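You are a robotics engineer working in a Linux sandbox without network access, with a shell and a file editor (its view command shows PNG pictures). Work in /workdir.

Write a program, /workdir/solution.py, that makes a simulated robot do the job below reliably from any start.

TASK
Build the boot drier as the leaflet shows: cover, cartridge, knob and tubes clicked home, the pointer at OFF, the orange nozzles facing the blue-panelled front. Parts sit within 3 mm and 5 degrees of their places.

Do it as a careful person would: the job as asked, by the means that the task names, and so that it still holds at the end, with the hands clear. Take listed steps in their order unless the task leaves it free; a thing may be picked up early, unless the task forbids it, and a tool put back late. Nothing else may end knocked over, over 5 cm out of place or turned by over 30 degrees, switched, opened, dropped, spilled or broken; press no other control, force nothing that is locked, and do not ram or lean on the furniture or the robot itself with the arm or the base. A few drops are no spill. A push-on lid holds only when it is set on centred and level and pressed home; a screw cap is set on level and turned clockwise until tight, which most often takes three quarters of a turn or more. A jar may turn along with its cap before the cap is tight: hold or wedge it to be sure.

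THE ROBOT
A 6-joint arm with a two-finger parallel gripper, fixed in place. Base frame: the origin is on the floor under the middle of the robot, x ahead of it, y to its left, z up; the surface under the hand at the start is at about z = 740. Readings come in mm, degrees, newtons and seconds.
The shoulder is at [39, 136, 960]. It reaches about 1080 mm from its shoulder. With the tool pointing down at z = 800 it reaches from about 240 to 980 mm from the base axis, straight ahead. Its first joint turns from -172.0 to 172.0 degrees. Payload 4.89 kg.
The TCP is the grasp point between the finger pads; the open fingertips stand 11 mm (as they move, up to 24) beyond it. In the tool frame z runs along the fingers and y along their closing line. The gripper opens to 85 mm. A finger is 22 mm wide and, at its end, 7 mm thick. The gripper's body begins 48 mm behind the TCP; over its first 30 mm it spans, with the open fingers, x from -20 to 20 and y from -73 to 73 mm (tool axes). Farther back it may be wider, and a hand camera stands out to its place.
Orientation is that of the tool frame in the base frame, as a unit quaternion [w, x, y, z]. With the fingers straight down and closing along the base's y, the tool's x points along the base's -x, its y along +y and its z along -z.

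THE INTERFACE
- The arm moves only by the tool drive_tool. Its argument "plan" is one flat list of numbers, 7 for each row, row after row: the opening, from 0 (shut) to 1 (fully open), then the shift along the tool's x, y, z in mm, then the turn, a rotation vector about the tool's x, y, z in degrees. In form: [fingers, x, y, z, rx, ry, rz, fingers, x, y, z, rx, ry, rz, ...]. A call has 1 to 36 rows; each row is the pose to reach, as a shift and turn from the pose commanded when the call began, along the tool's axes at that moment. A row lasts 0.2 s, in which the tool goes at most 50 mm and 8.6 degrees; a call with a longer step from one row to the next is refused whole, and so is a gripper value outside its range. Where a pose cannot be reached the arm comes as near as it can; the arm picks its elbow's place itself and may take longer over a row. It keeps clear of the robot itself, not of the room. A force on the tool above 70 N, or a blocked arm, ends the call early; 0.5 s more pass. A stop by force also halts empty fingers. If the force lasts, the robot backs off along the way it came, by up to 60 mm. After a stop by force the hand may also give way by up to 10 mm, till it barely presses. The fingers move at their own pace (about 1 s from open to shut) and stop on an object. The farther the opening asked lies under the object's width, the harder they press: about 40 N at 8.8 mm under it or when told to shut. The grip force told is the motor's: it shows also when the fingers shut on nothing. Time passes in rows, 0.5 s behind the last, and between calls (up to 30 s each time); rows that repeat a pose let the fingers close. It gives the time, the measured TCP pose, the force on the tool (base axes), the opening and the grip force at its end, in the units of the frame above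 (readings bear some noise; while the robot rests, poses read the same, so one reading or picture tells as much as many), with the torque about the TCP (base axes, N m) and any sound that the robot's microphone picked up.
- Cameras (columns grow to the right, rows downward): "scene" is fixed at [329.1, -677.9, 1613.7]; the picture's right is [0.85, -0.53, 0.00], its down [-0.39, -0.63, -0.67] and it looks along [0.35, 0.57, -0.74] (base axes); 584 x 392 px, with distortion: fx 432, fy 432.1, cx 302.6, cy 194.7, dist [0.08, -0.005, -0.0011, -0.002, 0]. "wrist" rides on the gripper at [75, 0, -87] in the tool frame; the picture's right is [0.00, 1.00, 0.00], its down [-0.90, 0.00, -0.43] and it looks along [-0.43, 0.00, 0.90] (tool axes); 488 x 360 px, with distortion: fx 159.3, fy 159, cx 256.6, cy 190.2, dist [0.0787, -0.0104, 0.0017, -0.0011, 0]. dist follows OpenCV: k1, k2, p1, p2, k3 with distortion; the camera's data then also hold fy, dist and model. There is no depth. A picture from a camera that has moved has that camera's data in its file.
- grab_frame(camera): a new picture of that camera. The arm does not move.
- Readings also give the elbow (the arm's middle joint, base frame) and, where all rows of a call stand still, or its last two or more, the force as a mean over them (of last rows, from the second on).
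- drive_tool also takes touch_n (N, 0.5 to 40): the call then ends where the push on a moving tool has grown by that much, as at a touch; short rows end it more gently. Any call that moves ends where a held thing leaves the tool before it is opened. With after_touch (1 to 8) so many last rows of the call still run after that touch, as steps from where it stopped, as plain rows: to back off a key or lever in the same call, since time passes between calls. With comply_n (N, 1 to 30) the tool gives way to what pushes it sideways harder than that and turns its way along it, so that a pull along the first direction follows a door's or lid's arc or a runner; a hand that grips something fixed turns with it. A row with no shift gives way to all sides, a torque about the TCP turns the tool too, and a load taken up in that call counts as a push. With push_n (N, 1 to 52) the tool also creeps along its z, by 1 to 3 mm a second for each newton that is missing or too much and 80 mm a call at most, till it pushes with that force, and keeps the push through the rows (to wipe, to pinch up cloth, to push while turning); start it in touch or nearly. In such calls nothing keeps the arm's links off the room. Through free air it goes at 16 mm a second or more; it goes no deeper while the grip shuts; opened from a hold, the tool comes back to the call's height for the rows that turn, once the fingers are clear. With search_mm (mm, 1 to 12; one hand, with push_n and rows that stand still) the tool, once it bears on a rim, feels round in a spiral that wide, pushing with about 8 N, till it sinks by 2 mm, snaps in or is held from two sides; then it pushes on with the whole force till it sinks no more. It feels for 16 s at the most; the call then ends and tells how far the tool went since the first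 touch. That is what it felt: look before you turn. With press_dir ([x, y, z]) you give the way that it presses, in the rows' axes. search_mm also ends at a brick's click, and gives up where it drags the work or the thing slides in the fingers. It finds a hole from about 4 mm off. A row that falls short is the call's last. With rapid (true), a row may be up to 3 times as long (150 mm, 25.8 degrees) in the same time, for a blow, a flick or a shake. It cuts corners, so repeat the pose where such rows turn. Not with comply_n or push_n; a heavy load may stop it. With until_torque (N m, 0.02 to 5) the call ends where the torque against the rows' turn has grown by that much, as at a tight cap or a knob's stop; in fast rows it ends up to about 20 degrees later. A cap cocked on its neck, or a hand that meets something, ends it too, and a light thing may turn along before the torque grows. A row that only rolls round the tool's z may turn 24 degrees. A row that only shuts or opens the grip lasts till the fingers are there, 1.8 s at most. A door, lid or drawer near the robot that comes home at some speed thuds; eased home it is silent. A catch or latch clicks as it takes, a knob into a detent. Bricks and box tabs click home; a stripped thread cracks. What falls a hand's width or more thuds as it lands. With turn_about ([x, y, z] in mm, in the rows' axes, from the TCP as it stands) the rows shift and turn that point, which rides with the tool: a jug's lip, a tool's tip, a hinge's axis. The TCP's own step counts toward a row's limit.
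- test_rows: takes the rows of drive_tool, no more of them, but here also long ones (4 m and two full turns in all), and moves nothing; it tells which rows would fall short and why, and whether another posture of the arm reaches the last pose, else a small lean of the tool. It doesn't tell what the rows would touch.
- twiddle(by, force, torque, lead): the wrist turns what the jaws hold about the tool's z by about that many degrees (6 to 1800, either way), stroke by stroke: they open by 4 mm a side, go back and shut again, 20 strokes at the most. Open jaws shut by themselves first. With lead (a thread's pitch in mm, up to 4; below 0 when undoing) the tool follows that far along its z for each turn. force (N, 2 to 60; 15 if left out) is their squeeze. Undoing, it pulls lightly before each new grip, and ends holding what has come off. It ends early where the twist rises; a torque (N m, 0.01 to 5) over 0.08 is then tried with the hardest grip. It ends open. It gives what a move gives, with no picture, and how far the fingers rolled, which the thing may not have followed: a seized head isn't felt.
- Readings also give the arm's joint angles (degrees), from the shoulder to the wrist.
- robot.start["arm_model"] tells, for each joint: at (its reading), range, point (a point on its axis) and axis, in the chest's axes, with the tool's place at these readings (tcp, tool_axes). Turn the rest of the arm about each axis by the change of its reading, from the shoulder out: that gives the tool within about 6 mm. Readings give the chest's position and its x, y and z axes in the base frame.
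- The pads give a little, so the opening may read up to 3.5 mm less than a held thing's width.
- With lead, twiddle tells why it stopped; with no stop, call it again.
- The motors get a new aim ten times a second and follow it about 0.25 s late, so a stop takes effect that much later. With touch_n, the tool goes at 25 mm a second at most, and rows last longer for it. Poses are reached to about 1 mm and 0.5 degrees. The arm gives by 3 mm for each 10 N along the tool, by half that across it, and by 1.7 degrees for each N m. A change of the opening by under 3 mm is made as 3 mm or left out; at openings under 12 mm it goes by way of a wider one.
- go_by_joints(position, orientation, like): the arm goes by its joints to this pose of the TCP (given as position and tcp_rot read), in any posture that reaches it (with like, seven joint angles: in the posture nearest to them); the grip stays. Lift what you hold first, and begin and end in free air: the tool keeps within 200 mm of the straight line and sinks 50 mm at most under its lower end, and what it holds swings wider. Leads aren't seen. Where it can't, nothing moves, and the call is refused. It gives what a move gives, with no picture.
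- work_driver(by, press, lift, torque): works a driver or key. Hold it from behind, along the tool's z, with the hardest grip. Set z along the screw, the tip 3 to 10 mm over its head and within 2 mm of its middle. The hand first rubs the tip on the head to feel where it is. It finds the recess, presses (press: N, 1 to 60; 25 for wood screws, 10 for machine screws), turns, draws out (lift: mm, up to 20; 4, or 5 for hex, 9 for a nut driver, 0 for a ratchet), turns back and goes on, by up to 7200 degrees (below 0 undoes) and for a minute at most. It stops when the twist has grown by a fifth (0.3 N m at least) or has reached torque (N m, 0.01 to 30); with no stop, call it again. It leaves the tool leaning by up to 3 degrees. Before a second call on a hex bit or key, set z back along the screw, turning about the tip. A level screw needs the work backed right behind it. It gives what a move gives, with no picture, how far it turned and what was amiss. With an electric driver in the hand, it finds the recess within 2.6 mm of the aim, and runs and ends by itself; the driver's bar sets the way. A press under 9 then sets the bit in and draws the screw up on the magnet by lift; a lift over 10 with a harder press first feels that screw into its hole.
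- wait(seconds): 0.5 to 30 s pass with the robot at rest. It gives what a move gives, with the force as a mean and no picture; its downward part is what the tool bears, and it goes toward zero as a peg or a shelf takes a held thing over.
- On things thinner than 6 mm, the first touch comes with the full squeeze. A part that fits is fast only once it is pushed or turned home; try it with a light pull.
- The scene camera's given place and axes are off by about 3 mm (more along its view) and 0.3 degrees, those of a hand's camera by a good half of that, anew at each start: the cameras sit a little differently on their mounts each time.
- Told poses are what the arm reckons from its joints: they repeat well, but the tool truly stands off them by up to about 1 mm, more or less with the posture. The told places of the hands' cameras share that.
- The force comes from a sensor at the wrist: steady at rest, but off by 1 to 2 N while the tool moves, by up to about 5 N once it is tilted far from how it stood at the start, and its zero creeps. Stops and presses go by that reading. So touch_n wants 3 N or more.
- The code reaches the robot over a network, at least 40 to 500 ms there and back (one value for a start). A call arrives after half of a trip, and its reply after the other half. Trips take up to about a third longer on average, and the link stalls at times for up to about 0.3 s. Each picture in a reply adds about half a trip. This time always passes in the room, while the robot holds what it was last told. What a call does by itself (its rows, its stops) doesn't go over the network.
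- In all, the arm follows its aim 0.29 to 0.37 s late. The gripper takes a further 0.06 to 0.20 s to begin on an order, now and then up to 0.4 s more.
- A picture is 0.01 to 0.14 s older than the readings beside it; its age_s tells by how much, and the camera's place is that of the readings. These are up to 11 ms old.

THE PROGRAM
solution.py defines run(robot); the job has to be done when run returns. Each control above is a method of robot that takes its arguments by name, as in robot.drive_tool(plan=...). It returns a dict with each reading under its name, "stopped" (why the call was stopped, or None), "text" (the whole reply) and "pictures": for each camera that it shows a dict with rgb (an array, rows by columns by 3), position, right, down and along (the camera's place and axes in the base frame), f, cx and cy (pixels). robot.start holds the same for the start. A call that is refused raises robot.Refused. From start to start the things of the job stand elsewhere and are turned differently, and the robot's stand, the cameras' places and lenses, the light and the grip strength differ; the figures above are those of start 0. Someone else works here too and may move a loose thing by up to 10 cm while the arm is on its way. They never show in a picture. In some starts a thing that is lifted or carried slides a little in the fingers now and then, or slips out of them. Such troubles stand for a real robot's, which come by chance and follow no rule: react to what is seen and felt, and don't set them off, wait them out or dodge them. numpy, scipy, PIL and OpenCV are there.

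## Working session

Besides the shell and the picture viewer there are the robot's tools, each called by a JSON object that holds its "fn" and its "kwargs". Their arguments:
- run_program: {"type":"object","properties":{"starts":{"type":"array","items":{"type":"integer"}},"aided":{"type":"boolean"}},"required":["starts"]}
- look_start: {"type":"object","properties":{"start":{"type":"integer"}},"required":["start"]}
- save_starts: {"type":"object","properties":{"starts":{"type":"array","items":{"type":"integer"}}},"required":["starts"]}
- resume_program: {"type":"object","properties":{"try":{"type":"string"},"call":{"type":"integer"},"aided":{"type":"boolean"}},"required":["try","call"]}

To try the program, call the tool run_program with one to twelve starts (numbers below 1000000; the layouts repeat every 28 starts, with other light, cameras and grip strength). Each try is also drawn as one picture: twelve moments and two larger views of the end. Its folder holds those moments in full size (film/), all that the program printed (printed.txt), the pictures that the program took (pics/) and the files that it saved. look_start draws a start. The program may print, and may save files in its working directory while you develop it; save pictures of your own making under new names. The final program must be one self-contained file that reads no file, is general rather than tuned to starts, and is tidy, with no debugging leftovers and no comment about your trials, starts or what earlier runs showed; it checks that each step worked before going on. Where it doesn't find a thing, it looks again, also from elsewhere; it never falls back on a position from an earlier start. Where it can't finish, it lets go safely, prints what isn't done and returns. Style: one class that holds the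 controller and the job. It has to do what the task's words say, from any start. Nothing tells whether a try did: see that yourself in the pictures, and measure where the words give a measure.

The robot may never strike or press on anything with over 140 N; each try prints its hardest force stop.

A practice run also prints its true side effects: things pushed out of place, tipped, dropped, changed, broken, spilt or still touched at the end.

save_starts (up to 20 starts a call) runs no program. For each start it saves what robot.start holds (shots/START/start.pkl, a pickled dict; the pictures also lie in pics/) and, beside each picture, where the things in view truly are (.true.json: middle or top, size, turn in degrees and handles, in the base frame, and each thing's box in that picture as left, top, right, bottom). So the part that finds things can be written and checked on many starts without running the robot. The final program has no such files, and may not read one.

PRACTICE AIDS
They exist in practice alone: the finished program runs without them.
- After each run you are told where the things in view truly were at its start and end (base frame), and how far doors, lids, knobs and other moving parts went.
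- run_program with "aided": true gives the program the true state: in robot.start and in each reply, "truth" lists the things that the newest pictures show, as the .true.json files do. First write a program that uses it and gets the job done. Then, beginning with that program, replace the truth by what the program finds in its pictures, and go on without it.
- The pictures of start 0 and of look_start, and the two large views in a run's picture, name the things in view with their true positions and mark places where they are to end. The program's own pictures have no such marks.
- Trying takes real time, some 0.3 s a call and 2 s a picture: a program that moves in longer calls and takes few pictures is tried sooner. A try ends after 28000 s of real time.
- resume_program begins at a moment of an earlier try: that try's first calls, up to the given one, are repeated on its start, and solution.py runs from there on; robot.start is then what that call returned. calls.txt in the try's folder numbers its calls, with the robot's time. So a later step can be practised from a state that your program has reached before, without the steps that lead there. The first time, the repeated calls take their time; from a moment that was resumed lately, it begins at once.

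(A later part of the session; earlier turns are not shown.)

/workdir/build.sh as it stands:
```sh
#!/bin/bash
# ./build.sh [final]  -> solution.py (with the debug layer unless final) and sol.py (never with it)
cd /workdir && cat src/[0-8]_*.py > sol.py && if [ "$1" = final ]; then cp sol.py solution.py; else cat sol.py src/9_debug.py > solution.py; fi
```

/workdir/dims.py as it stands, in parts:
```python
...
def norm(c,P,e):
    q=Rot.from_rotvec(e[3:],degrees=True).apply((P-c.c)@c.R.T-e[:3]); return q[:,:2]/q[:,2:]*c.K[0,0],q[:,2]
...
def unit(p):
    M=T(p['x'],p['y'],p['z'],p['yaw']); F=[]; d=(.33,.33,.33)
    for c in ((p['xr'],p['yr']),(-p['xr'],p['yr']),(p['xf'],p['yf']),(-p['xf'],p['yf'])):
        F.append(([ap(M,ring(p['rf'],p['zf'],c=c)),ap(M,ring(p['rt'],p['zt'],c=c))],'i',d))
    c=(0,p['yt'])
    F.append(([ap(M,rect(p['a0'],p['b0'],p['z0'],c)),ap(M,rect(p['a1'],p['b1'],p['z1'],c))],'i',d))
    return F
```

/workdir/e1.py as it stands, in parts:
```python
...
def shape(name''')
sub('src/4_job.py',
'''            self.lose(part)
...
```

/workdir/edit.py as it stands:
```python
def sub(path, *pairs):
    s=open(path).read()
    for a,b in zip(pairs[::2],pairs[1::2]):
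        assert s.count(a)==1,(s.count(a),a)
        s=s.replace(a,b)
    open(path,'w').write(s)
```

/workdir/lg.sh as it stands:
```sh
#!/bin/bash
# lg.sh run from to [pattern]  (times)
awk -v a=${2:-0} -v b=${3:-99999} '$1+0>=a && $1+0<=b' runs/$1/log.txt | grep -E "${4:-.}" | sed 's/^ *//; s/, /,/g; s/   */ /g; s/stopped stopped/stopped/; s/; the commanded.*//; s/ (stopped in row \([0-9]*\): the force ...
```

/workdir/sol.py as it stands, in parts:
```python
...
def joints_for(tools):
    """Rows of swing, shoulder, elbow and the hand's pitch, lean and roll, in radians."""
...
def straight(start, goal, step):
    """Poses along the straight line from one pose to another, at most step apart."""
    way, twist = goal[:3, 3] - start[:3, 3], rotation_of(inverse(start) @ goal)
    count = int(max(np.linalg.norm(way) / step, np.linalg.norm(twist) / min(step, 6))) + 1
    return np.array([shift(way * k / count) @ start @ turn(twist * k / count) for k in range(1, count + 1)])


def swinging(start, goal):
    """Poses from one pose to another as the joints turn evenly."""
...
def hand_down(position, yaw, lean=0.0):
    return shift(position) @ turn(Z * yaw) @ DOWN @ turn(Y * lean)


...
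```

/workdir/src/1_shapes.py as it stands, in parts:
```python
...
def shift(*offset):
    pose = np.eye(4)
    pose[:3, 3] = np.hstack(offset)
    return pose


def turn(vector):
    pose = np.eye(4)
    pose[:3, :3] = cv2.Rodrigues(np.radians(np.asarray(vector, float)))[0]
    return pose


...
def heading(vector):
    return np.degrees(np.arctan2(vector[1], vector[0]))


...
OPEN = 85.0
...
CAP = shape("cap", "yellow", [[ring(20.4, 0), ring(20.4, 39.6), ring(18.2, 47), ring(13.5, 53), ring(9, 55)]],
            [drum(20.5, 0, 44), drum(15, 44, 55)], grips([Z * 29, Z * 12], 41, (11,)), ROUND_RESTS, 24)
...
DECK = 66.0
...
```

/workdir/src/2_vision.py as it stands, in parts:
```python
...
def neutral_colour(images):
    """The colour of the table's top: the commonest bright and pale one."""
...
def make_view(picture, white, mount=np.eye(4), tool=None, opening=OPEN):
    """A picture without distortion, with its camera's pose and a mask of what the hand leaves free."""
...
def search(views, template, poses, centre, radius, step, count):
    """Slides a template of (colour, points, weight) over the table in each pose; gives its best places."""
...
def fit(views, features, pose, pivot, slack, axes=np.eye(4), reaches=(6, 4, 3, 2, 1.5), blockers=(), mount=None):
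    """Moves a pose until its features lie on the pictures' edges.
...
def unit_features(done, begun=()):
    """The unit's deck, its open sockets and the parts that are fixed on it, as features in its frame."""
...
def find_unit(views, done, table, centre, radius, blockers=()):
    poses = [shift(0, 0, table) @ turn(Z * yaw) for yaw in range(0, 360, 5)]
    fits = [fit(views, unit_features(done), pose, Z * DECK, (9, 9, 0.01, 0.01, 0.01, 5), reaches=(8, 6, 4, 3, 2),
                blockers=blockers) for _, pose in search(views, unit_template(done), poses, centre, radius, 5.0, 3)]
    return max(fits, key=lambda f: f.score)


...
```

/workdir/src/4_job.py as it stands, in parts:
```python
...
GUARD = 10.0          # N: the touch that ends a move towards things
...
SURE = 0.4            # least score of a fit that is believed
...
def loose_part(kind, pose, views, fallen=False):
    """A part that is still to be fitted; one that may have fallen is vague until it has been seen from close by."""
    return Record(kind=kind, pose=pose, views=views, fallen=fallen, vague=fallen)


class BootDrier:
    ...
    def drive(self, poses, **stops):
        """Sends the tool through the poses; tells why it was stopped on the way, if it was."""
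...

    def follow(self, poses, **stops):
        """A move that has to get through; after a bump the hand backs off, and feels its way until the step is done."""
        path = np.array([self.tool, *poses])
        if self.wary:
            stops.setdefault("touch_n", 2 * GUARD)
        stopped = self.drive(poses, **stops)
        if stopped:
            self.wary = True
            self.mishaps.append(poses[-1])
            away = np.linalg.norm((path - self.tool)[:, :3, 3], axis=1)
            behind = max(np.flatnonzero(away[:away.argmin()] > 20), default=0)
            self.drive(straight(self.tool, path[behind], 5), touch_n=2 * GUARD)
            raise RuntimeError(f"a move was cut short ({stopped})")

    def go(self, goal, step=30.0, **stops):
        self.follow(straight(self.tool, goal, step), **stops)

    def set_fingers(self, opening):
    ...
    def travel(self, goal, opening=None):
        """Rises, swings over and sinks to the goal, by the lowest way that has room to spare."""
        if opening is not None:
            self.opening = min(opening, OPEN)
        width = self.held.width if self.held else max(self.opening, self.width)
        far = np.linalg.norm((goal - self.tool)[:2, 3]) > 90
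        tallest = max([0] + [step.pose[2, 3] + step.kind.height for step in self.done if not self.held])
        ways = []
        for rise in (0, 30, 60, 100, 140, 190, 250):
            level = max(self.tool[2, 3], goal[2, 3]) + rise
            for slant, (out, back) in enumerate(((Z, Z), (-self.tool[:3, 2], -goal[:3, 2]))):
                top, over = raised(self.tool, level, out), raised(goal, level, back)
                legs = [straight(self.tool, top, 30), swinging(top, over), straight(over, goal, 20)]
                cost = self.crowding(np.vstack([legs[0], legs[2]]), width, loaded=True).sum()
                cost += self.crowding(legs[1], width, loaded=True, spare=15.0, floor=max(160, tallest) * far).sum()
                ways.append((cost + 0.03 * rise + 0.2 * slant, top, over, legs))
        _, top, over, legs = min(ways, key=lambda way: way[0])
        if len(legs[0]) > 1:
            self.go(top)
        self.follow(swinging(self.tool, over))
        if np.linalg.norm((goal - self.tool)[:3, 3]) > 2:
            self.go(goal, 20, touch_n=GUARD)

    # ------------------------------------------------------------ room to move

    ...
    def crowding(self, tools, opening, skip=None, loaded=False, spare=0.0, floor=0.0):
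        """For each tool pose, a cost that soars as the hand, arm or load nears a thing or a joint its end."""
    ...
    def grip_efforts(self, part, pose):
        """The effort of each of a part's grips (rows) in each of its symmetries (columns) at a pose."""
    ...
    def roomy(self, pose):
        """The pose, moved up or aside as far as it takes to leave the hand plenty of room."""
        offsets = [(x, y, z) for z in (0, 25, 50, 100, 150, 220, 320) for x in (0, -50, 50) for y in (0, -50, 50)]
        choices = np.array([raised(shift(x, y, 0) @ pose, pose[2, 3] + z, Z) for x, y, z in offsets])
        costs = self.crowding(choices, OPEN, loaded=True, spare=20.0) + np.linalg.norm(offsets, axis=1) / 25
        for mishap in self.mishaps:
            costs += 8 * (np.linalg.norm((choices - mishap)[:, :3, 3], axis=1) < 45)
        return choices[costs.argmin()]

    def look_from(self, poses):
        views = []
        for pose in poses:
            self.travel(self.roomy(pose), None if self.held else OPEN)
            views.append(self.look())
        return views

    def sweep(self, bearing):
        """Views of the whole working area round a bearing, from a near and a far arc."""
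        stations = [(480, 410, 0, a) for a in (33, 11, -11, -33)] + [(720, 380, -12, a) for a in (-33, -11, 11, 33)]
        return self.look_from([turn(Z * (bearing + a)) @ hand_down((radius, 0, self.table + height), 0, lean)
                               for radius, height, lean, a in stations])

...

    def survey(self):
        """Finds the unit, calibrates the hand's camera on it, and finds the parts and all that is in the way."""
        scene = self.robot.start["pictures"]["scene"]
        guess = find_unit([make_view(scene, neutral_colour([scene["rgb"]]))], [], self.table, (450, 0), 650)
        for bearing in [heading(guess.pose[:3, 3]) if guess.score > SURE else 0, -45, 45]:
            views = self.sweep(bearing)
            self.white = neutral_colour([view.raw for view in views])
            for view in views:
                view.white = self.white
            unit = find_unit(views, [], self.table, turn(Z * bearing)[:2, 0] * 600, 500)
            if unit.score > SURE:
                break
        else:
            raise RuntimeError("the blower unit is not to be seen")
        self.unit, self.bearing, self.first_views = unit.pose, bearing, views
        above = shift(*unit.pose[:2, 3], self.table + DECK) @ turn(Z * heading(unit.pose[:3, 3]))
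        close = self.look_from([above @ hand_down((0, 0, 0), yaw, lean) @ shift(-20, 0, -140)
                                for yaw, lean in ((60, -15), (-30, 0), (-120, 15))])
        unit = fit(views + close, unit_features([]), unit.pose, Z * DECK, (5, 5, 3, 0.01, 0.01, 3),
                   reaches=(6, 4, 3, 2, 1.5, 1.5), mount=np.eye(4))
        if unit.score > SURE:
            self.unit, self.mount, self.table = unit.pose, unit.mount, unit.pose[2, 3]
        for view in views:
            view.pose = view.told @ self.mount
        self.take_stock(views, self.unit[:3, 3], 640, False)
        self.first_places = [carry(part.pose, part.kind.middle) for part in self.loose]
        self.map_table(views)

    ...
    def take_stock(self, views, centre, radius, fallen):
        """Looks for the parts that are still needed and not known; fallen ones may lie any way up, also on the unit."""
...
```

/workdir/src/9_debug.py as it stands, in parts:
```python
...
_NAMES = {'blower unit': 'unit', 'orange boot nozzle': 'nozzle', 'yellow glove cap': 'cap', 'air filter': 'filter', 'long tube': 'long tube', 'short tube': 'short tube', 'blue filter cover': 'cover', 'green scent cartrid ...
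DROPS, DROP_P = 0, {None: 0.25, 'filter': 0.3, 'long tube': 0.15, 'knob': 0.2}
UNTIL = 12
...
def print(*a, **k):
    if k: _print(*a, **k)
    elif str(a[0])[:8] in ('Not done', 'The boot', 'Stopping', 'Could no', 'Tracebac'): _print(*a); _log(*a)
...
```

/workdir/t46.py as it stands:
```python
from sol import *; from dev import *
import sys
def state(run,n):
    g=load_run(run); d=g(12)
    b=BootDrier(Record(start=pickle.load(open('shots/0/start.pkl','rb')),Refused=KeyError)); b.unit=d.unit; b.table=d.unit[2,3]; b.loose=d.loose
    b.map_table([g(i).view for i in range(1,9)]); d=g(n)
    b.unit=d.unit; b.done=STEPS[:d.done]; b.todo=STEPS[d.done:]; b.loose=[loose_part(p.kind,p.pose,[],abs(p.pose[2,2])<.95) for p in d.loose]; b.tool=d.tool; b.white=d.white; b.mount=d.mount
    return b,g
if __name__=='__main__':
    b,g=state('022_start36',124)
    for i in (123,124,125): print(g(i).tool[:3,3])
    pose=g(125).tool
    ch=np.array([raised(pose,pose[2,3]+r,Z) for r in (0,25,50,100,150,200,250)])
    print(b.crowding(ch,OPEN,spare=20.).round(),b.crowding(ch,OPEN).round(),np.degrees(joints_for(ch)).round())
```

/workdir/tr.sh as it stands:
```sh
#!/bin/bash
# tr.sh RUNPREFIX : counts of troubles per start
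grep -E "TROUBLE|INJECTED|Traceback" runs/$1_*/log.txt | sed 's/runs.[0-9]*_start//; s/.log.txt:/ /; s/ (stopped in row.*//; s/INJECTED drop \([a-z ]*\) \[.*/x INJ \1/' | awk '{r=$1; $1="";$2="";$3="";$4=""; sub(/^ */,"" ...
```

```bash
cd /workdir; python - <<'E'
from edit import sub
s=open('src/4_job.py').read()
a=s.index("    def survey(self):"); b=s.index("        self.take_stock(views, self.unit[:3, 3], 640, False)")
s=s[:a]+'''    def calibrate(self, views, pose):
        """Fits the unit and the camera's place on the hand together, with the help of close views from three sides."""
        self.unit = pose
        above = shift(*pose[:2, 3], self.table + DECK) @ turn(Z * heading(pose[:3, 3]))
        close = self.look_from([above @ hand_down((0, 0, 0), yaw, lean) @ shift(-20, 0, -140)
                                for yaw, lean in ((60, -15), (-30, 0), (-120, 15))])
        return fit(views + close, unit_features([]), pose, Z * DECK, (5, 5, 3, 0.01, 0.01, 3),
                   reaches=(6, 4, 3, 2, 1.5, 1.5), mount=np.eye(4))

    def survey(self):
        """Finds the unit, calibrates the hand's camera on it, and finds the parts and all that is in the way."""
        scene = self.robot.start["pictures"]["scene"]
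        seen = find_unit([make_view(scene, neutral_colour([scene["rgb"]]))], [], self.table, (450, 0), 650)
        for elsewhere in (0, -45, 45, 0):
            self.bearing = heading(seen.pose[:3, 3]) if seen.score > SURE else elsewhere
            views = self.sweep(self.bearing)
            self.white = neutral_colour([view.raw for view in views])
            for view in views:
                view.white = self.white
            seen = find_unit(views, [], self.table, turn(Z * self.bearing)[:2, 0] * 600, 500)
            if seen.score > 0.7 * SURE:
                seen = self.calibrate(views, seen.pose)
                if seen.score > SURE and abs(heading(seen.pose[:3, 3]) - self.bearing) < 12:
                    break
        else:
            raise RuntimeError("the blower unit is not to be seen")
        self.unit, self.mount, self.table, self.first_views = seen.pose, seen.mount, seen.pose[2, 3], views
'''+s[b:]
open('src/4_job.py','w').write(s)
sub('src/4_job.py',
"""    def follow(self, poses, **stops):
""","""    def follow(self, poses, guard=0.0):
""",
"""        if self.wary:
            stops.setdefault("touch_n", 2 * GUARD)
        stopped = self.drive(poses, **stops)
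""",
"""        guard = guard or 2 * GUARD * self.wary
        stopped = self.drive(poses, touch_n=guard) if guard else self.drive(poses)
""",
"""    def go(self, goal, step=30.0, **stops):
        self.follow(straight(self.tool, goal, step), **stops)
""",
"""    def go(self, goal, step, guard=0.0):
        self.follow(straight(self.tool, goal, step), guard)
""",
"""                ways.append((cost + 0.03 * rise + 0.2 * slant, top, over, legs))
        _, top, over, legs = min(ways, key=lambda way: way[0])
        if len(legs[0]) > 1:
            self.go(top)
        self.follow(swinging(self.tool, over))
        if np.linalg.norm((goal - self.tool)[:3, 3]) > 2:
            self.go(goal, 20, touch_n=GUARD)
""",
"""                ways.append((cost + 0.03 * rise + 0.2 * slant, top, over, legs))
        _, top, over, legs = min(ways, key=lambda way: way[0])
        guards = [2 * GUARD * (self.crowding(leg, width, loaded=True).max() > 15) for leg in legs]
        if len(legs[0]) > 1:
            self.go(top, 30, guards[0])
        self.follow(swinging(self.tool, over), guards[1])
        if np.linalg.norm((goal - self.tool)[:3, 3]) > 2:
            self.go(goal, 20, GUARD)
""",
"for x in (0, -50, 50) for y in (0, -50, 50)]", "for x in aside for y in aside]",
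"""        offsets = [(x, y, z) for z""", """        aside = (0, -50, 50, -100, 100)
        offsets = [(x, y, z) for z""")
import re
s=open('src/4_job.py').read()
s=re.sub(r'(self\.go\(.*), touch_n=GUARD\)',r'\1, GUARD)',s)
open('src/4_job.py','w').write(s)
E
grep -n "self.go(\|self.follow(" src/4_job.py; ./build.sh; python - <<'E'
from t46 import *
import time
b,g=state('030_start66',85)
np.set_printoptions(suppress=True,precision=1,linewidth=150)
c=np.array([926,102,768.])
frame = shift(*c[:2], b.table) @ turn(Z * heading(c))
for x,y,yaw in ((35, -100, 0), (-70, 0, 0), (35, 100, 0), (25, 0, 0)):
    p=frame @ hand_down((x, y, 130), yaw, -8); t=time.time()
    r=b.roomy(p)
    print(p[:3,3],r[:3,3],np.degrees(joints_for(r)[0]),b.crowding(r[None],OPEN),b.crowding(r[None],OPEN,spare=20.),time.time()-t)
b.loose[0].pose=shift(929,102,740)
for x in (900,929,950,965):
    print(x,b.grip_efforts(b.loose[0],shift(x,102,740)).min())
E
```

```text
92:        self.follow(straight(self.tool, goal, step), guard)
128:            self.go(top, 30, guards[0])
129:        self.follow(swinging(self.tool, over), guards[1])
131:            self.go(goal, 20, GUARD)
369:            self.go(shift(0, 0, 40) @ self.tool, 10, GUARD)
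538:            self.go(shift(0, 0, 50) @ self.tool, 10)
562:        self.go(goal @ shift(0, 0, -40), 20, GUARD)
571:            self.go(self.tool @ shift(0, 0, -70), 15)
580:        self.go(shift(0, 0, 30) @ self.tool, 8)
617:            self.go(tool_for(HOVER), 5, GUARD)
618:        self.go(tool_for(6), 5, GUARD)
621:                self.go(tool_for(5), 5)
642:            self.go(shift(0, 0, HOVER) @ self.tool, 8)
651:        self.go(self.tool @ shift(0, 0, -self.standoff(part, self.tool)), 15)
666:        self.go(self.tool @ shift(0, 0, -45 + min(felt, 0)), 15)
[971.7   6.4 870.5] [871.7  56.4 970.5] [-6.  42.2 59.4 -7.8  1.7 12.2] [0.] [2.1] 0.18522906303405762
[856.4  94.3 870.5] [806.4  94.3 895.5] [-3.5 37.2 79.6 -7.9  1.4  9.7] [0.] [0.6] 0.1854236125946045
[949.8 205.2 870.5] [849.8 155.2 970.5] [ 1.3 40.9 61.7 -8.   0.7  4.9] [0.] [1.5] 0.1751091480255127
[950.8 104.7 870.5] [850.8 104.7 920.5] [-2.5 41.8 67.6 -7.9  1.2  8.7] [0.] [1.9] 0.1814708709716797Traceback (most recent call last):
  File "<stdin>", line 11, in <module>
IndexError: list index out of range
```

```bash
cd /workdir; python - <<'E'
from t46 import *
b,g=state('030_start66',85)
p=loose_part(CAP,shift(929,102,740),[]); b.loose=[p]
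for x in (900,929,950,965):
    print(x,b.grip_efforts(p,shift(x,102,740)).min().round(1), b.grip_efforts(p,shift(x,102,760.5)@turn(X*90)).min().round(1), b.grip_efforts(p,shift(x-30,102,760.5)@turn(Y*90)).min().round(1))
E
sed -i "s/^DROPS, DROP_P = 0,/DROPS, DROP_P = 0,/" src/9_debug.py; ./build.sh
```

```text
900 0.3 1.2 1.0
929 1.9 8.0 2.1
950 4.1 235.6 3.3
965 6.3 500.2 6.5
```

{"fn": "run_program", "kwargs": {"starts": [66,71,68,74,75,76,77,78,79,80,81,82], "aided": true}}

```text
start 66: the program ran to its end; ended at 823 s after 350 calls; force stops 0; side effects: none; picture: runs/031_start66/film.png
truly, at the start (base frame, mm): blower unit middle [460.0, -235.0, 783.0], turned -1.0 degrees; orange boot nozzle middle [622.0, 80.0, 788.0], turned -91.0 degrees; orange boot nozzle middle [640.0, -583.0, 788.0], turned -86.0 degrees; yellow glove cap middle [904.0, 26.0, 767.0], turned 154.0 degrees; yellow glove cap middle [724.0, -239.0, 767.0], turned 78.0 degrees; air filter middle [299.0, -555.0, 751.0], turned 128.0 degrees; long tube middle [714.0, 79.0, 822.0], turned -91.0 degrees; long tube middle [732.0, -577.0, 822.0], turned -86.0 degrees; short tube middle [713.0, 5.0, 792.0], turned -91.0 degrees; short tube middle [727.0, -503.0, 792.0], turned -86.0 degrees; blue filter cover middle [499.0, 45.0, 762.0], turned -91.0 degrees; green scent cartridge middle [573.0, -514.0, 771.0], turned -86.0 degrees; timer knob middle [517.0, -497.0, 758.0], turned 87.0 degrees
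truly, at the end (base frame, mm): blower unit middle [460.0, -235.0, 783.0], turned -1.0 degrees; orange boot nozzle middle [356.0, -199.0, 976.0], turned -1.0 degrees; orange boot nozzle middle [566.0, -202.0, 976.0], turned 0.0 degrees; yellow glove cap middle [571.0, -287.0, 904.0], turned -93.0 degrees; yellow glove cap middle [347.0, -284.0, 904.0], turned 10.0 degrees; air filter middle [460.0, -190.0, 817.0], turned 179.0 degrees; long tube middle [356.0, -182.0, 880.0], turned -148.0 degrees; long tube middle [566.0, -185.0, 880.0], turned -67.0 degrees; short tube middle [571.0, -287.0, 850.0], turned -166.0 degrees; short tube middle [347.0, -284.0, 850.0], turned -123.0 degrees; blue filter cover middle [461.0, -191.0, 820.0], turned 180.0 degrees; green scent cartridge middle [423.0, -280.0, 829.0], turned -82.0 degrees; timer knob middle [495.0, -281.0, 816.0], turned -3.0 degrees
The boot drier is built.

start 71: the program ran to its end; ended at 794 s after 327 calls; force stops 0; side effects: none; picture: runs/031_start71/film.png
truly, at the start (base frame, mm): blower unit middle [607.0, -144.0, 783.0], turned -87.0 degrees; orange boot nozzle middle [585.0, 177.0, 788.0], turned -88.0 degrees; orange boot nozzle middle [610.0, -484.0, 788.0], turned -93.0 degrees; yellow glove cap middle [779.0, 165.0, 767.0], turned 169.0 degrees; yellow glove cap middle [351.0, -131.0, 767.0], turned 128.0 degrees; air filter middle [802.0, -450.0, 751.0], turned -89.0 degrees; long tube middle [677.0, 180.0, 822.0], turned -88.0 degrees; long tube middle [703.0, -489.0, 822.0], turned -93.0 degrees; short tube middle [680.0, 106.0, 792.0], turned -88.0 degrees; short tube middle [707.0, -415.0, 792.0], turned -93.0 degrees; blue filter cover middle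 [463.0, 135.0, 762.0], turned -88.0 degrees; green scent cartridge middle [552.0, -407.0, 771.0], turned -93.0 degrees; timer knob middle [482.0, -403.0, 758.0], turned -93.0 degrees; handle board middle [510.0, -630.0, 813.0], turned 0.0 degrees; long green panel middle [510.0, -670.0, 769.0], turned 0.0 degrees; long green panel middle [510.0, -710.0, 769.0], turned 0.0 degrees
truly, at the end (base frame, mm): blower unit middle [607.0, -144.0, 783.0], turned -87.0 degrees; orange boot nozzle middle [636.0, -38.0, 976.0], turned -85.0 degrees; orange boot nozzle middle [647.0, -247.0, 976.0], turned -89.0 degrees; yellow glove cap middle [562.0, -259.0, 904.0], turned -76.0 degrees; yellow glove cap middle [551.0, -35.0, 904.0], turned -12.0 degrees; air filter middle [651.0, -142.0, 817.0], turned -87.0 degrees; long tube middle [653.0, -37.0, 880.0], turned -111.0 degrees; long tube middle [664.0, -246.0, 880.0], turned -86.0 degrees; short tube middle [551.0, -35.0, 850.0], turned -62.0 degrees; short tube middle [562.0, -259.0, 850.0], turned -83.0 degrees; blue filter cover middle [651.0, -142.0, 820.0], turned -87.0 degrees; green scent cartridge middle [559.0, -110.0, 829.0], turned -63.0 degrees; timer knob middle [563.0, -182.0, 816.0], turned -87.0 degrees
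The boot drier is built.

start 68: the program ran to its end; ended at 723 s after 302 calls; force stops 0; side effects: none; picture: runs/031_start68/film.png
truly, at the start (base frame, mm): blower unit middle [470.0, -477.0, 783.0], turned -127.0 degrees; orange boot nozzle middle [775.0, -337.0, 788.0], turned -132.0 degrees; orange boot nozzle middle [349.0, -758.0, 788.0], turned -135.0 degrees; yellow glove cap middle [421.0, -202.0, 767.0], turned 148.0 degrees; yellow glove cap middle [326.0, -857.0, 767.0], turned 36.0 degrees; air filter middle [160.0, -725.0, 751.0], turned -113.0 degrees; long tube middle [843.0, -398.0, 822.0], turned -132.0 degrees; long tube middle [414.0, -823.0, 822.0], turned -135.0 degrees; short tube middle [794.0, -453.0, 792.0], turned -132.0 degrees; short tube middle [467.0, -771.0, 792.0], turned -135.0 degrees; blue filter cover middle [642.0, -290.0, 762.0], turned -90.0 degrees; green scent cartridge middle [339.0, -654.0, 763.0], turned -128.0 degrees; timer knob middle [308.0, -612.0, 758.0], turned -135.0 degrees
truly, at the end (base frame, mm): blower unit middle [470.0, -477.0, 783.0], turned -127.0 degrees; orange boot nozzle middle [561.0, -414.0, 976.0], turned -127.0 degrees; orange boot nozzle middle [434.0, -581.0, 976.0], turned -127.0 degrees; yellow glove cap middle [498.0, -357.0, 904.0], turned 2.0 degrees; yellow glove cap middle [362.0, -535.0, 904.0], turned 172.0 degrees; air filter middle [506.0, -504.0, 817.0], turned -127.0 degrees; long tube middle [575.0, -425.0, 880.0], turned -140.0 degrees; long tube middle [447.0, -592.0, 880.0], turned -135.0 degrees; short tube middle [498.0, -357.0, 850.0], turned -152.0 degrees; short tube middle [362.0, -536.0, 850.0], turned -145.0 degrees; blue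 filter cover middle [505.0, -504.0, 820.0], turned -127.0 degrees; green scent cartridge middle [456.0, -421.0, 829.0], turned 103.0 degrees; timer knob middle [412.0, -478.0, 816.0], turned -128.0 degrees
The boot drier is built.

start 74: the program ran to its end; ended at 720 s after 297 calls; force stops 0; side effects: none; picture: runs/031_start74/film.png
truly, at the start (base frame, mm): blower unit middle [566.0, -250.0, 783.0], turned -90.0 degrees; orange boot nozzle middle [585.0, 37.0, 788.0], turned -91.0 degrees; orange boot nozzle middle [633.0, -539.0, 788.0], turned -90.0 degrees; yellow glove cap middle [703.0, -264.0, 767.0], turned 103.0 degrees; yellow glove cap middle [380.0, -510.0, 767.0], turned 143.0 degrees; air filter middle [400.0, -234.0, 751.0], turned 140.0 degrees; long tube middle [677.0, 35.0, 822.0], turned -91.0 degrees; long tube middle [725.0, -539.0, 822.0], turned -90.0 degrees; short tube middle [676.0, -39.0, 792.0], turned -91.0 degrees; short tube middle [725.0, -465.0, 792.0], turned -90.0 degrees; blue filter cover middle [478.0, -9.0, 762.0], turned 58.0 degrees; green scent cartridge middle [570.0, -465.0, 771.0], turned -90.0 degrees; timer knob middle [509.0, -484.0, 758.0], turned 166.0 degrees
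truly, at the end (base frame, mm): blower unit middle [566.0, -250.0, 783.0], turned -90.0 degrees; orange boot nozzle middle [600.0, -145.0, 976.0], turned -90.0 degrees; orange boot nozzle middle [600.0, -355.0, 976.0], turned -90.0 degrees; yellow glove cap middle [515.0, -138.0, 904.0], turned 180.0 degrees; yellow glove cap middle [515.0, -362.0, 904.0], turned 133.0 degrees; air filter middle [610.0, -250.0, 817.0], turned 90.0 degrees; long tube middle [617.0, -145.0, 880.0], turned -103.0 degrees; long tube middle [617.0, -355.0, 880.0], turned -82.0 degrees; short tube middle [515.0, -138.0, 850.0], turned -61.0 degrees; short tube middle [515.0, -362.0, 850.0], turned -100.0 degrees; blue filter cover middle [610.0, -250.0, 820.0], turned 90.0 degrees; green scent cartridge middle [520.0, -214.0, 829.0], turned -70.0 degrees; timer knob middle [520.0, -286.0, 816.0], turned -91.0 degrees
The boot drier is built.

start 75: the program ran to its end; ended at 787 s after 329 calls; force stops 0; side effects: none; picture: runs/031_start75/film.png
truly, at the start (base frame, mm): blower unit middle [599.0, 47.0, 783.0], turned -97.0 degrees; orange boot nozzle middle [720.0, 363.0, 788.0], turned -94.0 degrees; orange boot nozzle middle [697.0, -282.0, 788.0], turned -98.0 degrees; yellow glove cap middle [784.0, 100.0, 767.0], turned 46.0 degrees; yellow glove cap middle [913.0, -246.0, 767.0], turned 118.0 degrees; air filter middle [808.0, -88.0, 751.0], turned -100.0 degrees; long tube middle [812.0, 357.0, 822.0], turned -94.0 degrees; long tube middle [788.0, -295.0, 822.0], turned -98.0 degrees; short tube middle [807.0, 283.0, 792.0], turned -94.0 degrees; short tube middle [798.0, -221.0, 792.0], turned -98.0 degrees; blue filter cover middle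 [595.0, 333.0, 762.0], turned -94.0 degrees; green scent cartridge middle [658.0, -190.0, 763.0], turned 8.0 degrees; timer knob middle [575.0, -192.0, 758.0], turned -98.0 degrees; cover board middle [695.0, 327.0, 752.0], turned -94.0 degrees; blue side brush middle [650.0, 471.0, 773.0], turned -90.0 degrees
truly, at the end (base frame, mm): blower unit middle [600.0, 48.0, 783.0], turned -96.0 degrees; orange boot nozzle middle [645.0, 148.0, 976.0], turned -97.0 degrees; orange boot nozzle middle [622.0, -60.0, 976.0], turned -96.0 degrees; yellow glove cap middle [563.0, 165.0, 904.0], turned -159.0 degrees; yellow glove cap middle [537.0, -58.0, 904.0], turned 146.0 degrees; air filter middle [644.0, 43.0, 817.0], turned -97.0 degrees; long tube middle [663.0, 146.0, 880.0], turned -103.0 degrees; long tube middle [639.0, -62.0, 880.0], turned -91.0 degrees; short tube middle [562.0, 165.0, 850.0], turned -157.0 degrees; short tube middle [537.0, -58.0, 850.0], turned -52.0 degrees; blue filter cover middle [644.0, 43.0, 820.0], turned -96.0 degrees; green scent cartridge middle [559.0, 89.0, 829.0], turned 70.0 degrees; timer knob middle [551.0, 17.0, 816.0], turned -97.0 degrees
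The boot drier is built.

start 76: the program ran to its end; ended at 712 s after 308 calls; force stops 1, the hardest at 88 N; side effects: none; picture: runs/031_start76/film.png
truly, at the start (base frame, mm): blower unit middle [716.0, -290.0, 783.0], turned -93.0 degrees; orange boot nozzle middle [611.0, -1.0, 788.0], turned -93.0 degrees; orange boot nozzle middle [623.0, -581.0, 788.0], turned -94.0 degrees; yellow glove cap middle [460.0, -358.0, 767.0], turned -25.0 degrees; yellow glove cap middle [665.0, -485.0, 775.0], turned -104.0 degrees; air filter middle [866.0, -612.0, 751.0], turned 66.0 degrees; long tube middle [704.0, -5.0, 822.0], turned -93.0 degrees; long tube middle [715.0, -586.0, 822.0], turned -94.0 degrees; short tube middle [700.0, -79.0, 792.0], turned -93.0 degrees; short tube middle [719.0, -513.0, 792.0], turned -94.0 degrees; blue filter cover middle [487.0, -32.0, 762.0], turned -93.0 degrees; green scent cartridge middle [579.0, -507.0, 763.0], turned -86.0 degrees; timer knob middle [495.0, -498.0, 758.0], turned -94.0 degrees
truly, at the end (base frame, mm): blower unit middle [714.0, -288.0, 783.0], turned -92.0 degrees; orange boot nozzle middle [753.0, -185.0, 976.0], turned -92.0 degrees; orange boot nozzle middle [744.0, -394.0, 976.0], turned -93.0 degrees; yellow glove cap middle [668.0, -173.0, 904.0], turned -31.0 degrees; yellow glove cap middle [659.0, -398.0, 904.0], turned -173.0 degrees; air filter middle [758.0, -290.0, 817.0], turned 88.0 degrees; long tube middle [770.0, -185.0, 880.0], turned -98.0 degrees; long tube middle [761.0, -395.0, 880.0], turned -90.0 degrees; short tube middle [668.0, -174.0, 850.0], turned -106.0 degrees; short tube middle [659.0, -397.0, 850.0], turned -102.0 degrees; blue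 filter cover middle [758.0, -289.0, 820.0], turned -92.0 degrees; green scent cartridge middle [670.0, -250.0, 829.0], turned -105.0 degrees; timer knob middle [667.0, -322.0, 816.0], turned -93.0 degrees
The boot drier is built.

start 77: the program ran to its end; ended at 732 s after 310 calls; force stops 0; side effects: none; picture: runs/031_start77/film.png
truly, at the start (base frame, mm): blower unit middle [581.0, -191.0, 783.0], turned -95.0 degrees; orange boot nozzle middle [597.0, 111.0, 788.0], turned -94.0 degrees; orange boot nozzle middle [638.0, -532.0, 788.0], turned -88.0 degrees; yellow glove cap middle [733.0, -61.0, 767.0], turned 85.0 degrees; yellow glove cap middle [737.0, -166.0, 767.0], turned -97.0 degrees; air filter middle [426.0, -359.0, 751.0], turned 71.0 degrees; long tube middle [689.0, 105.0, 822.0], turned -94.0 degrees; long tube middle [730.0, -529.0, 822.0], turned -88.0 degrees; short tube middle [684.0, 31.0, 792.0], turned -94.0 degrees; short tube middle [728.0, -455.0, 792.0], turned -88.0 degrees; blue filter cover middle [472.0, 82.0, 762.0], turned -94.0 degrees; green scent cartridge middle [587.0, -456.0, 763.0], turned -115.0 degrees; timer knob middle [503.0, -462.0, 758.0], turned -88.0 degrees; cover board middle [571.0, 76.0, 752.0], turned -94.0 degrees; leaflet middle [879.0, -200.0, 873.0], turned -90.0 degrees
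truly, at the end (base frame, mm): blower unit middle [581.0, -191.0, 783.0], turned -95.0 degrees; orange boot nozzle middle [625.0, -90.0, 976.0], turned -95.0 degrees; orange boot nozzle middle [607.0, -299.0, 976.0], turned -95.0 degrees; yellow glove cap middle [540.0, -74.0, 904.0], turned -136.0 degrees; yellow glove cap middle [522.0, -298.0, 904.0], turned 105.0 degrees; air filter middle [626.0, -195.0, 817.0], turned 85.0 degrees; long tube middle [641.0, -91.0, 880.0], turned -119.0 degrees; long tube middle [624.0, -300.0, 880.0], turned -77.0 degrees; short tube middle [540.0, -75.0, 850.0], turned -72.0 degrees; short tube middle [521.0, -298.0, 850.0], turned -85.0 degrees; blue filter cover middle [626.0, -195.0, 820.0], turned -95.0 degrees; green scent cartridge middle [539.0, -151.0, 829.0], turned 130.0 degrees; timer knob middle [533.0, -223.0, 816.0], turned -95.0 degrees
The boot drier is built.

start 78: the program ran to its end; ended at 879 s after 343 calls; force stops 0; side effects: none; picture: runs/031_start78/film.png
truly, at the start (base frame, mm): blower unit middle [526.0, 525.0, 783.0], turned -41.0 degrees; orange boot nozzle middle [307.0, 770.0, 788.0], turned -44.0 degrees; orange boot nozzle middle [758.0, 349.0, 788.0], turned -45.0 degrees; yellow glove cap middle [260.0, 515.0, 767.0], turned 31.0 degrees; yellow glove cap middle [618.0, 640.0, 767.0], turned 123.0 degrees; air filter middle [623.0, 144.0, 751.0], turned 14.0 degrees; long tube middle [372.0, 836.0, 822.0], turned -44.0 degrees; long tube middle [823.0, 414.0, 822.0], turned -45.0 degrees; short tube middle [425.0, 784.0, 792.0], turned -44.0 degrees; short tube middle [771.0, 467.0, 792.0], turned -45.0 degrees; blue filter cover middle [254.0,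 667.0, 762.0], turned 175.0 degrees; green scent cartridge middle [651.0, 347.0, 763.0], turned 172.0 degrees; timer knob middle [612.0, 308.0, 758.0], turned -45.0 degrees; handle board middle [806.0, 127.0, 813.0], turned 45.0 degrees; filter board middle [716.0, 359.0, 752.0], turned -45.0 degrees; long green panel middle [834.0, 99.0, 769.0], turned 45.0 degrees
truly, at the end (base frame, mm): blower unit middle [525.0, 525.0, 783.0], turned -41.0 degrees; orange boot nozzle middle [469.0, 619.0, 976.0], turned -39.0 degrees; orange boot nozzle middle [628.0, 482.0, 976.0], turned -41.0 degrees; yellow glove cap middle [408.0, 560.0, 904.0], turned -75.0 degrees; yellow glove cap middle [577.0, 413.0, 904.0], turned -130.0 degrees; air filter middle [554.0, 558.0, 817.0], turned 139.0 degrees; long tube middle [479.0, 632.0, 880.0], turned -67.0 degrees; long tube middle [638.0, 495.0, 880.0], turned -41.0 degrees; short tube middle [407.0, 559.0, 850.0], turned -136.0 degrees; short tube middle [577.0, 413.0, 850.0], turned -33.0 degrees; blue filter cover middle [554.0, 558.0, 820.0], turned 139.0 degrees; green scent cartridge middle [468.0, 514.0, 829.0], turned -164.0 degrees; timer knob middle [523.0, 467.0, 816.0], turned -42.0 degrees
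The boot drier is built.

start 79: the program ran to its end; ended at 889 s after 340 calls; force stops 0; side effects: none; picture: runs/031_start79/film.png
truly, at the start (base frame, mm): blower unit middle [473.0, -346.0, 783.0], turned -87.0 degrees; orange boot nozzle middle [555.0, -60.0, 788.0], turned -91.0 degrees; orange boot nozzle middle [610.0, -645.0, 788.0], turned -83.0 degrees; yellow glove cap middle [660.0, -414.0, 767.0], turned -137.0 degrees; yellow glove cap middle [591.0, -553.0, 775.0], turned 12.0 degrees; air filter middle [424.0, -689.0, 756.0], turned 43.0 degrees; long tube middle [647.0, -62.0, 822.0], turned -91.0 degrees; long tube middle [701.0, -634.0, 822.0], turned -83.0 degrees; short tube middle [645.0, -136.0, 792.0], turned -91.0 degrees; short tube middle [693.0, -560.0, 792.0], turned -83.0 degrees; blue filter cover middle [431.0, -95.0, 762.0], turned -91.0 degrees; green scent cartridge middle [539.0, -578.0, 771.0], turned -83.0 degrees; timer knob middle [450.0, -584.0, 758.0], turned -137.0 degrees; cover board middle [531.0, -97.0, 752.0], turned -91.0 degrees; blue side brush middle [550.0, 71.0, 773.0], turned -90.0 degrees; blue side brush middle [550.0, 159.0, 773.0], turned -90.0 degrees
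truly, at the end (base frame, mm): blower unit middle [473.0, -346.0, 783.0], turned -87.0 degrees; orange boot nozzle middle [501.0, -240.0, 976.0], turned -87.0 degrees; orange boot nozzle middle [512.0, -449.0, 976.0], turned -88.0 degrees; yellow glove cap middle [416.0, -237.0, 904.0], turned 8.0 degrees; yellow glove cap middle [429.0, -461.0, 904.0], turned 158.0 degrees; air filter middle [518.0, -344.0, 817.0], turned 93.0 degrees; long tube middle [519.0, -239.0, 880.0], turned -116.0 degrees; long tube middle [530.0, -448.0, 880.0], turned -88.0 degrees; short tube middle [417.0, -237.0, 850.0], turned 94.0 degrees; short tube middle [428.0, -461.0, 850.0], turned -97.0 degrees; blue filter cover middle [517.0, -344.0, 820.0], turned -87.0 degrees; green scent cartridge middle [426.0, -313.0, 829.0], turned -71.0 degrees; timer knob middle [429.0, -385.0, 816.0], turned -88.0 degrees
The boot drier is built.

start 80: the program ran to its end; ended at 1211 s after 475 calls; force stops 0; side effects: none; picture: runs/031_start80/film.png
truly, at the start (base frame, mm): blower unit middle [566.0, -250.0, 783.0], turned -90.0 degrees; orange boot nozzle middle [562.0, 50.0, 788.0], turned -94.0 degrees; orange boot nozzle middle [633.0, -539.0, 788.0], turned -90.0 degrees; yellow glove cap middle [705.0, -131.0, 767.0], turned -146.0 degrees; yellow glove cap middle [743.0, -599.0, 767.0], turned -175.0 degrees; air filter middle [368.0, -484.0, 751.0], turned -10.0 degrees; long tube middle [654.0, 45.0, 822.0], turned -94.0 degrees; long tube middle [725.0, -539.0, 822.0], turned -90.0 degrees; short tube middle [649.0, -29.0, 792.0], turned -94.0 degrees; short tube middle [725.0, -465.0, 792.0], turned -90.0 degrees; blue filter cover middle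 [420.0, 28.0, 762.0], turned 77.0 degrees; green scent cartridge middle [564.0, -480.0, 763.0], turned 138.0 degrees; timer knob middle [500.0, -465.0, 758.0], turned -90.0 degrees; handle board middle [510.0, -730.0, 813.0], turned 0.0 degrees
truly, at the end (base frame, mm): blower unit middle [568.0, -246.0, 783.0], turned -91.0 degrees; orange boot nozzle middle [603.0, -140.0, 976.0], turned -91.0 degrees; orange boot nozzle middle [601.0, -351.0, 976.0], turned -90.0 degrees; yellow glove cap middle [519.0, -133.0, 904.0], turned 122.0 degrees; yellow glove cap middle [516.0, -357.0, 904.0], turned -68.0 degrees; air filter middle [612.0, -246.0, 817.0], turned 90.0 degrees; long tube middle [621.0, -141.0, 880.0], turned -113.0 degrees; long tube middle [618.0, -351.0, 880.0], turned -91.0 degrees; short tube middle [519.0, -133.0, 850.0], turned -33.0 degrees; short tube middle [516.0, -357.0, 850.0], turned 62.0 degrees; blue filter cover middle [612.0, -246.0, 820.0], turned 90.0 degrees; green scent cartridge middle [523.0, -209.0, 829.0], turned 91.0 degrees; timer knob middle [522.0, -281.0, 816.0], turned -91.0 degrees
The boot drier is built.

start 81: the program ran to its end; ended at 692 s after 291 calls; force stops 0; side effects: none; picture: runs/031_start81/film.png
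truly, at the start (base frame, mm): blower unit middle [526.0, -107.0, 783.0], turned 176.0 degrees; orange boot nozzle middle [616.0, 129.0, 788.0], turned -89.0 degrees; orange boot nozzle middle [578.0, -471.0, 788.0], turned -98.0 degrees; yellow glove cap middle [745.0, 243.0, 767.0], turned -94.0 degrees; yellow glove cap middle [740.0, -43.0, 767.0], turned 11.0 degrees; air filter middle [419.0, -459.0, 759.0], turned -159.0 degrees; long tube middle [708.0, 130.0, 822.0], turned -89.0 degrees; long tube middle [669.0, -485.0, 822.0], turned -98.0 degrees; short tube middle [709.0, 56.0, 792.0], turned -89.0 degrees; short tube middle [680.0, -412.0, 792.0], turned -98.0 degrees; blue filter cover middle [483.0, 71.0, 762.0], turned 42.0 degrees; green scent cartridge middle [527.0, -389.0, 771.0], turned -98.0 degrees; timer knob middle [441.0, -381.0, 758.0], turned 116.0 degrees; cover board middle [593.0, 91.0, 752.0], turned -89.0 degrees
truly, at the end (base frame, mm): blower unit middle [526.0, -107.0, 783.0], turned 176.0 degrees; orange boot nozzle middle [628.0, -148.0, 976.0], turned 178.0 degrees; orange boot nozzle middle [419.0, -134.0, 976.0], turned 177.0 degrees; yellow glove cap middle [417.0, -50.0, 904.0], turned -149.0 degrees; yellow glove cap middle [641.0, -64.0, 904.0], turned 56.0 degrees; air filter middle [523.0, -151.0, 817.0], turned 177.0 degrees; long tube middle [627.0, -165.0, 880.0], turned -113.0 degrees; long tube middle [418.0, -151.0, 880.0], turned -87.0 degrees; short tube middle [641.0, -63.0, 850.0], turned -96.0 degrees; short tube middle [417.0, -49.0, 850.0], turned -121.0 degrees; blue filter cover middle [523.0, -151.0, 820.0], turned -3.0 degrees; green scent cartridge middle [565.0, -63.0, 829.0], turned -68.0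 degrees; timer knob middle [493.0, -59.0, 816.0], turned 177.0 degrees
The boot drier is built.

start 82: the program ran to its end; ended at 813 s after 304 calls; force stops 0; side effects: none; picture: runs/031_start82/film.png
truly, at the start (base frame, mm): blower unit middle [557.0, -209.0, 783.0], turned 7.0 degrees; orange boot nozzle middle [560.0, 68.0, 788.0], turned -88.0 degrees; orange boot nozzle middle [600.0, -559.0, 788.0], turned -82.0 degrees; yellow glove cap middle [786.0, 143.0, 767.0], turned 118.0 degrees; yellow glove cap middle [347.0, -246.0, 767.0], turned 180.0 degrees; air filter middle [596.0, -448.0, 758.0], turned 35.0 degrees; long tube middle [652.0, 71.0, 822.0], turned -88.0 degrees; long tube middle [692.0, -546.0, 822.0], turned -82.0 degrees; short tube middle [655.0, -3.0, 792.0], turned -88.0 degrees; short tube middle [682.0, -473.0, 792.0], turned -82.0 degrees; blue filter cover middle [439.0, 28.0, 762.0], turned -88.0 degrees; green scent cartridge middle [528.0, -494.0, 771.0], turned -82.0 degrees; timer knob middle [451.0, -495.0, 758.0], turned 50.0 degrees; blue side brush middle [550.0, 259.0, 773.0], turned -90.0 degrees; blue side brush middle [550.0, 171.0, 773.0], turned -90.0 degrees; side brush board middle [550.0, 215.0, 755.0], turned -90.0 degrees
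truly, at the end (base frame, mm): blower unit middle [557.0, -209.0, 783.0], turned 7.0 degrees; orange boot nozzle middle [449.0, -187.0, 976.0], turned 7.0 degrees; orange boot nozzle middle [657.0, -162.0, 976.0], turned 7.0 degrees; yellow glove cap middle [675.0, -245.0, 904.0], turned 49.0 degrees; yellow glove cap middle [453.0, -272.0, 904.0], turned -160.0 degrees; air filter middle [552.0, -165.0, 817.0], turned 7.0 degrees; long tube middle [447.0, -170.0, 880.0], turned -114.0 degrees; long tube middle [655.0, -145.0, 880.0], turned -56.0 degrees; short tube middle [675.0, -246.0, 850.0], turned -173.0 degrees; short tube middle [452.0, -272.0, 850.0], turned -91.0 degrees; blue filter cover middle [552.0, -165.0, 820.0], turned -173.0 degrees; green scent cartridge middle [527.0, -258.0, 829.0], turned -70.0 degrees; timer knob middle [598.0, -250.0, 816.0], turned 5.0 degrees
The boot drier is built.
```

```bash
cd /workdir; cp solution.py tmp/sol_031.py; ls runs/031_start76; ./tr.sh 031; grep -B4 -A1 "passed its limit" runs/031_start76/log.txt | cut -c1-170; echo; ./lg.sh 031_start80 0 1300 'TROUBLE|stock|study|DRAG|plan.*STOP|GIVE|REVIEW' | cut -c1-170
```

```text
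calls.txt
film
film.png
log.txt
pics
pics.pkl
printed.txt
solution.py
66: 1x filter slipped out of fingers; 
71: 1x fingers did not close on cover; 
75: 1x cap is not where it seemed to be; 
79: 1x nozzle slipped out of fingers; 
80: 1x fingers did not close on knob; 2x short tube slipped out of fingers; 
82: 1x fingers did not close on knob; 
 210.5 c85   unit p20 [0.81] moved [-0.2, 0.3, 0.7] -0.08 err [-0.1, 0.8, 0.8] yaw 0.5 tilt 0.0/0
 210.5 c85   seat p20 [0.88, 0.88] aside 0.1 above 3.6 tilt 0.1 twist 0.0  err [0.6, 1.6, -0.6] yaw 12.6 tilt 0.1/3
 221.3 c89   lower z 894.9 -> z 881.9 [0.5, -0.1, 1.1]
 222.7 c90    heard snap
 222.7 c90    stopped stopped in row 5: the force on the tool passed its limit at 88 N (the readings are from af
 223.7 c91   push 52 ['comply_n'] z 876.4 [0.9, -0.4, 0.2] w 0.0

48.4 c27 stock p11 [('long tube',[726.0,-538.0,822.0],0,''),('long tube',[655.0,46.0,822.0],0,''),('short tube',[726.0,-464.0,792.0],0,''),('short tube',[650.0,-28.0,792.
166.7 c66 plan cartridge tcp [16.2,-0.0,40.0] w32 lean 3 effort 2 joints [-55.0,43.0,88.0,-3.0,1.0,13.0] STOPOVER 9.8s
292.5 c114 TROUBLE the fingers did not close on the knob
301.9 c121 stock p27 [('knob',[493.0,-533.0,758.0],0,'err [1.6,0.1,-0.2] yaw 1.8 tilt 0.0/0')]
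341.0 c136 study p31 knob best 0.89 moved [0.1,-0.1,-0.1] err [1.6,0.1,-0.3] yaw 0.5 tilt 0.0/0
714.4 c294 TROUBLE the short tube slipped out of the fingers
736.5 c305 stock p57 []
770.3 c326 stock p65 [('short tube',[689.0,-474.0,767.0],90,'err [0.3,1.1,0.3] yaw 179.9 tilt 90.0/90')]
824.1 c341 study p69 short tube best 0.71 moved [0.4,-0.0,0.0] err [0.7,1.1,0.3] yaw 85.2 tilt 90.0/90
824.1 c341 plan short tube tcp [12.1,0.0,30.8] w38 lean 15 effort 6 joints [-52.0,56.0,60.0,8.0,13.0,-57.0] STOPOVER 7.7s
929.6 c373 study p76 short tube best 0.83 moved [0.3,0.3,0.1] err [1.7,0.5,0.4] yaw 93.0 tilt 90.0/90
957.8 c382 TROUBLE the short tube slipped out of the fingers
986.3 c394 stock p80 [('short tube',[334.0,-410.0,784.0],0,'err [1.3,0.1,0.4] yaw -77.4 tilt 0.0/0')]
1043.1 c410 study p84 short tube best 0.83 moved [0.4,0.2,0.2] err [1.8,0.2,0.6] yaw -78.1 tilt 0.0/0
1201.6 c473 REVIEW [0.68,0.13,0.12,0.88,0.88,0.61,0.26,0.25,0.21,0.22,0.22,0.24,0.24,0.22,0.23,0.22,0.2,0.2,0.18,0.22,0.19,0.19,0.18,0.19,0.18,0.17,0.18,0.22,0.45,0.61,0.
```

```bash
cd /workdir; grep -h TROUBLE runs/0{14,16,30,31}_*/log.txt | sed 's/.*TROUBLE //; s/ (stopped.*//; s/it seemed to be/it was/' | sort | uniq -c | sort -rn; echo; grep -h "unit p" runs/0{14,16,18,22,27,30,31}_*/log.txt | python -c "
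import sys,re,numpy as np
S=[];M=[]
for l in sys.stdin:
    m=re.search(r'unit p\d+ \[([\d.]+)\] moved \[(.*?)\]',l)
    if m: S.append(float(m[1])); M.append(np.linalg.norm(eval(m[2])))
print(len(S),np.percentile(S,(0,.2,1,5,50)).round(2),np.percentile(M,(50,99,99.8,100)).round(1))"; for k in inspect; do grep -h "  $k p" runs/0{16,30,31}_*/log.txt | python -c "
import sys,re,numpy as np,collections
D=collections.defaultdict(list)
for l in sys.stdin:
    m=re.search(r'p\d+ ([a-z ]+) \[(.*?)\]',l)
    D[m[1]].append(eval(m[2])[-1])
for k,v in D.items(): print(k,len(v),np.sort(v)[:10],np.median(v))"; done; grep -h "  held p" runs/0{16,30,31}_*/log.txt | python -c "
import sys,re,numpy as np
v=[max(eval(re.search(r'\[(.*?)\]',l)[1])) for l in sys.stdin]; print(len(v),np.sort(v)[:15])"
```

```text
     43 a move was cut short
     17 the fingers did not close on the cap
     11 there is no room to take the nozzle
     11 no long tube is to be seen
      9 the cartridge is not where it was
      6 the blower unit was not where it had been
      4 the fingers did not close on the knob
      3 the nozzle slipped out of the fingers
      3 the cap is not where it was
      2 the short tube slipped out of the fingers
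      2 the nozzle is not where it was
      2 the knob slipped out of the fingers
      2 the fingers did not close on the cover
      2 the filter slipped out of the fingers
      2 the filter does not stand in its seat
      2 the cartridge slipped out of the fingers
      1 there is no room to take the knob
      1 the nozzle does not stand in its seat
      1 the long tube does not stand in its seat
      1 the fingers did not close on the cartridge

2001 [0.17 0.37 0.51 0.59 0.75] [  0.4   2.5   6.  179. ]
filter 37 [0.67 0.7  0.71 0.71 0.74 0.75 0.77 0.78 0.78 0.78] 0.82
cover 38 [0.88 0.9  0.91 0.91 0.92 0.92 0.92 0.92 0.92 0.92] 0.935
cartridge 47 [0.64 0.68 0.7  0.7  0.71 0.72 0.73 0.73 0.74 0.75] 0.81
knob 40 [0.74 0.77 0.78 0.8  0.82 0.82 0.83 0.83 0.84 0.84] 0.89
long tube 72 [0.5  0.55 0.56 0.58 0.58 0.59 0.6  0.6  0.61 0.61] 0.675
nozzle 77 [0.49 0.55 0.56 0.56 0.58 0.58 0.58 0.59 0.59 0.59] 0.65
short tube 74 [0.59 0.63 0.64 0.68 0.68 0.69 0.69 0.69 0.71 0.71] 0.8
cap 98 [0.   0.   0.   0.67 0.69 0.69 0.69 0.71 0.71 0.73] 0.82
458 [0.   0.   0.   0.   0.02 0.07 0.09 0.11 0.16 0.23 0.26 0.26 0.31 0.32
 0.36]
```

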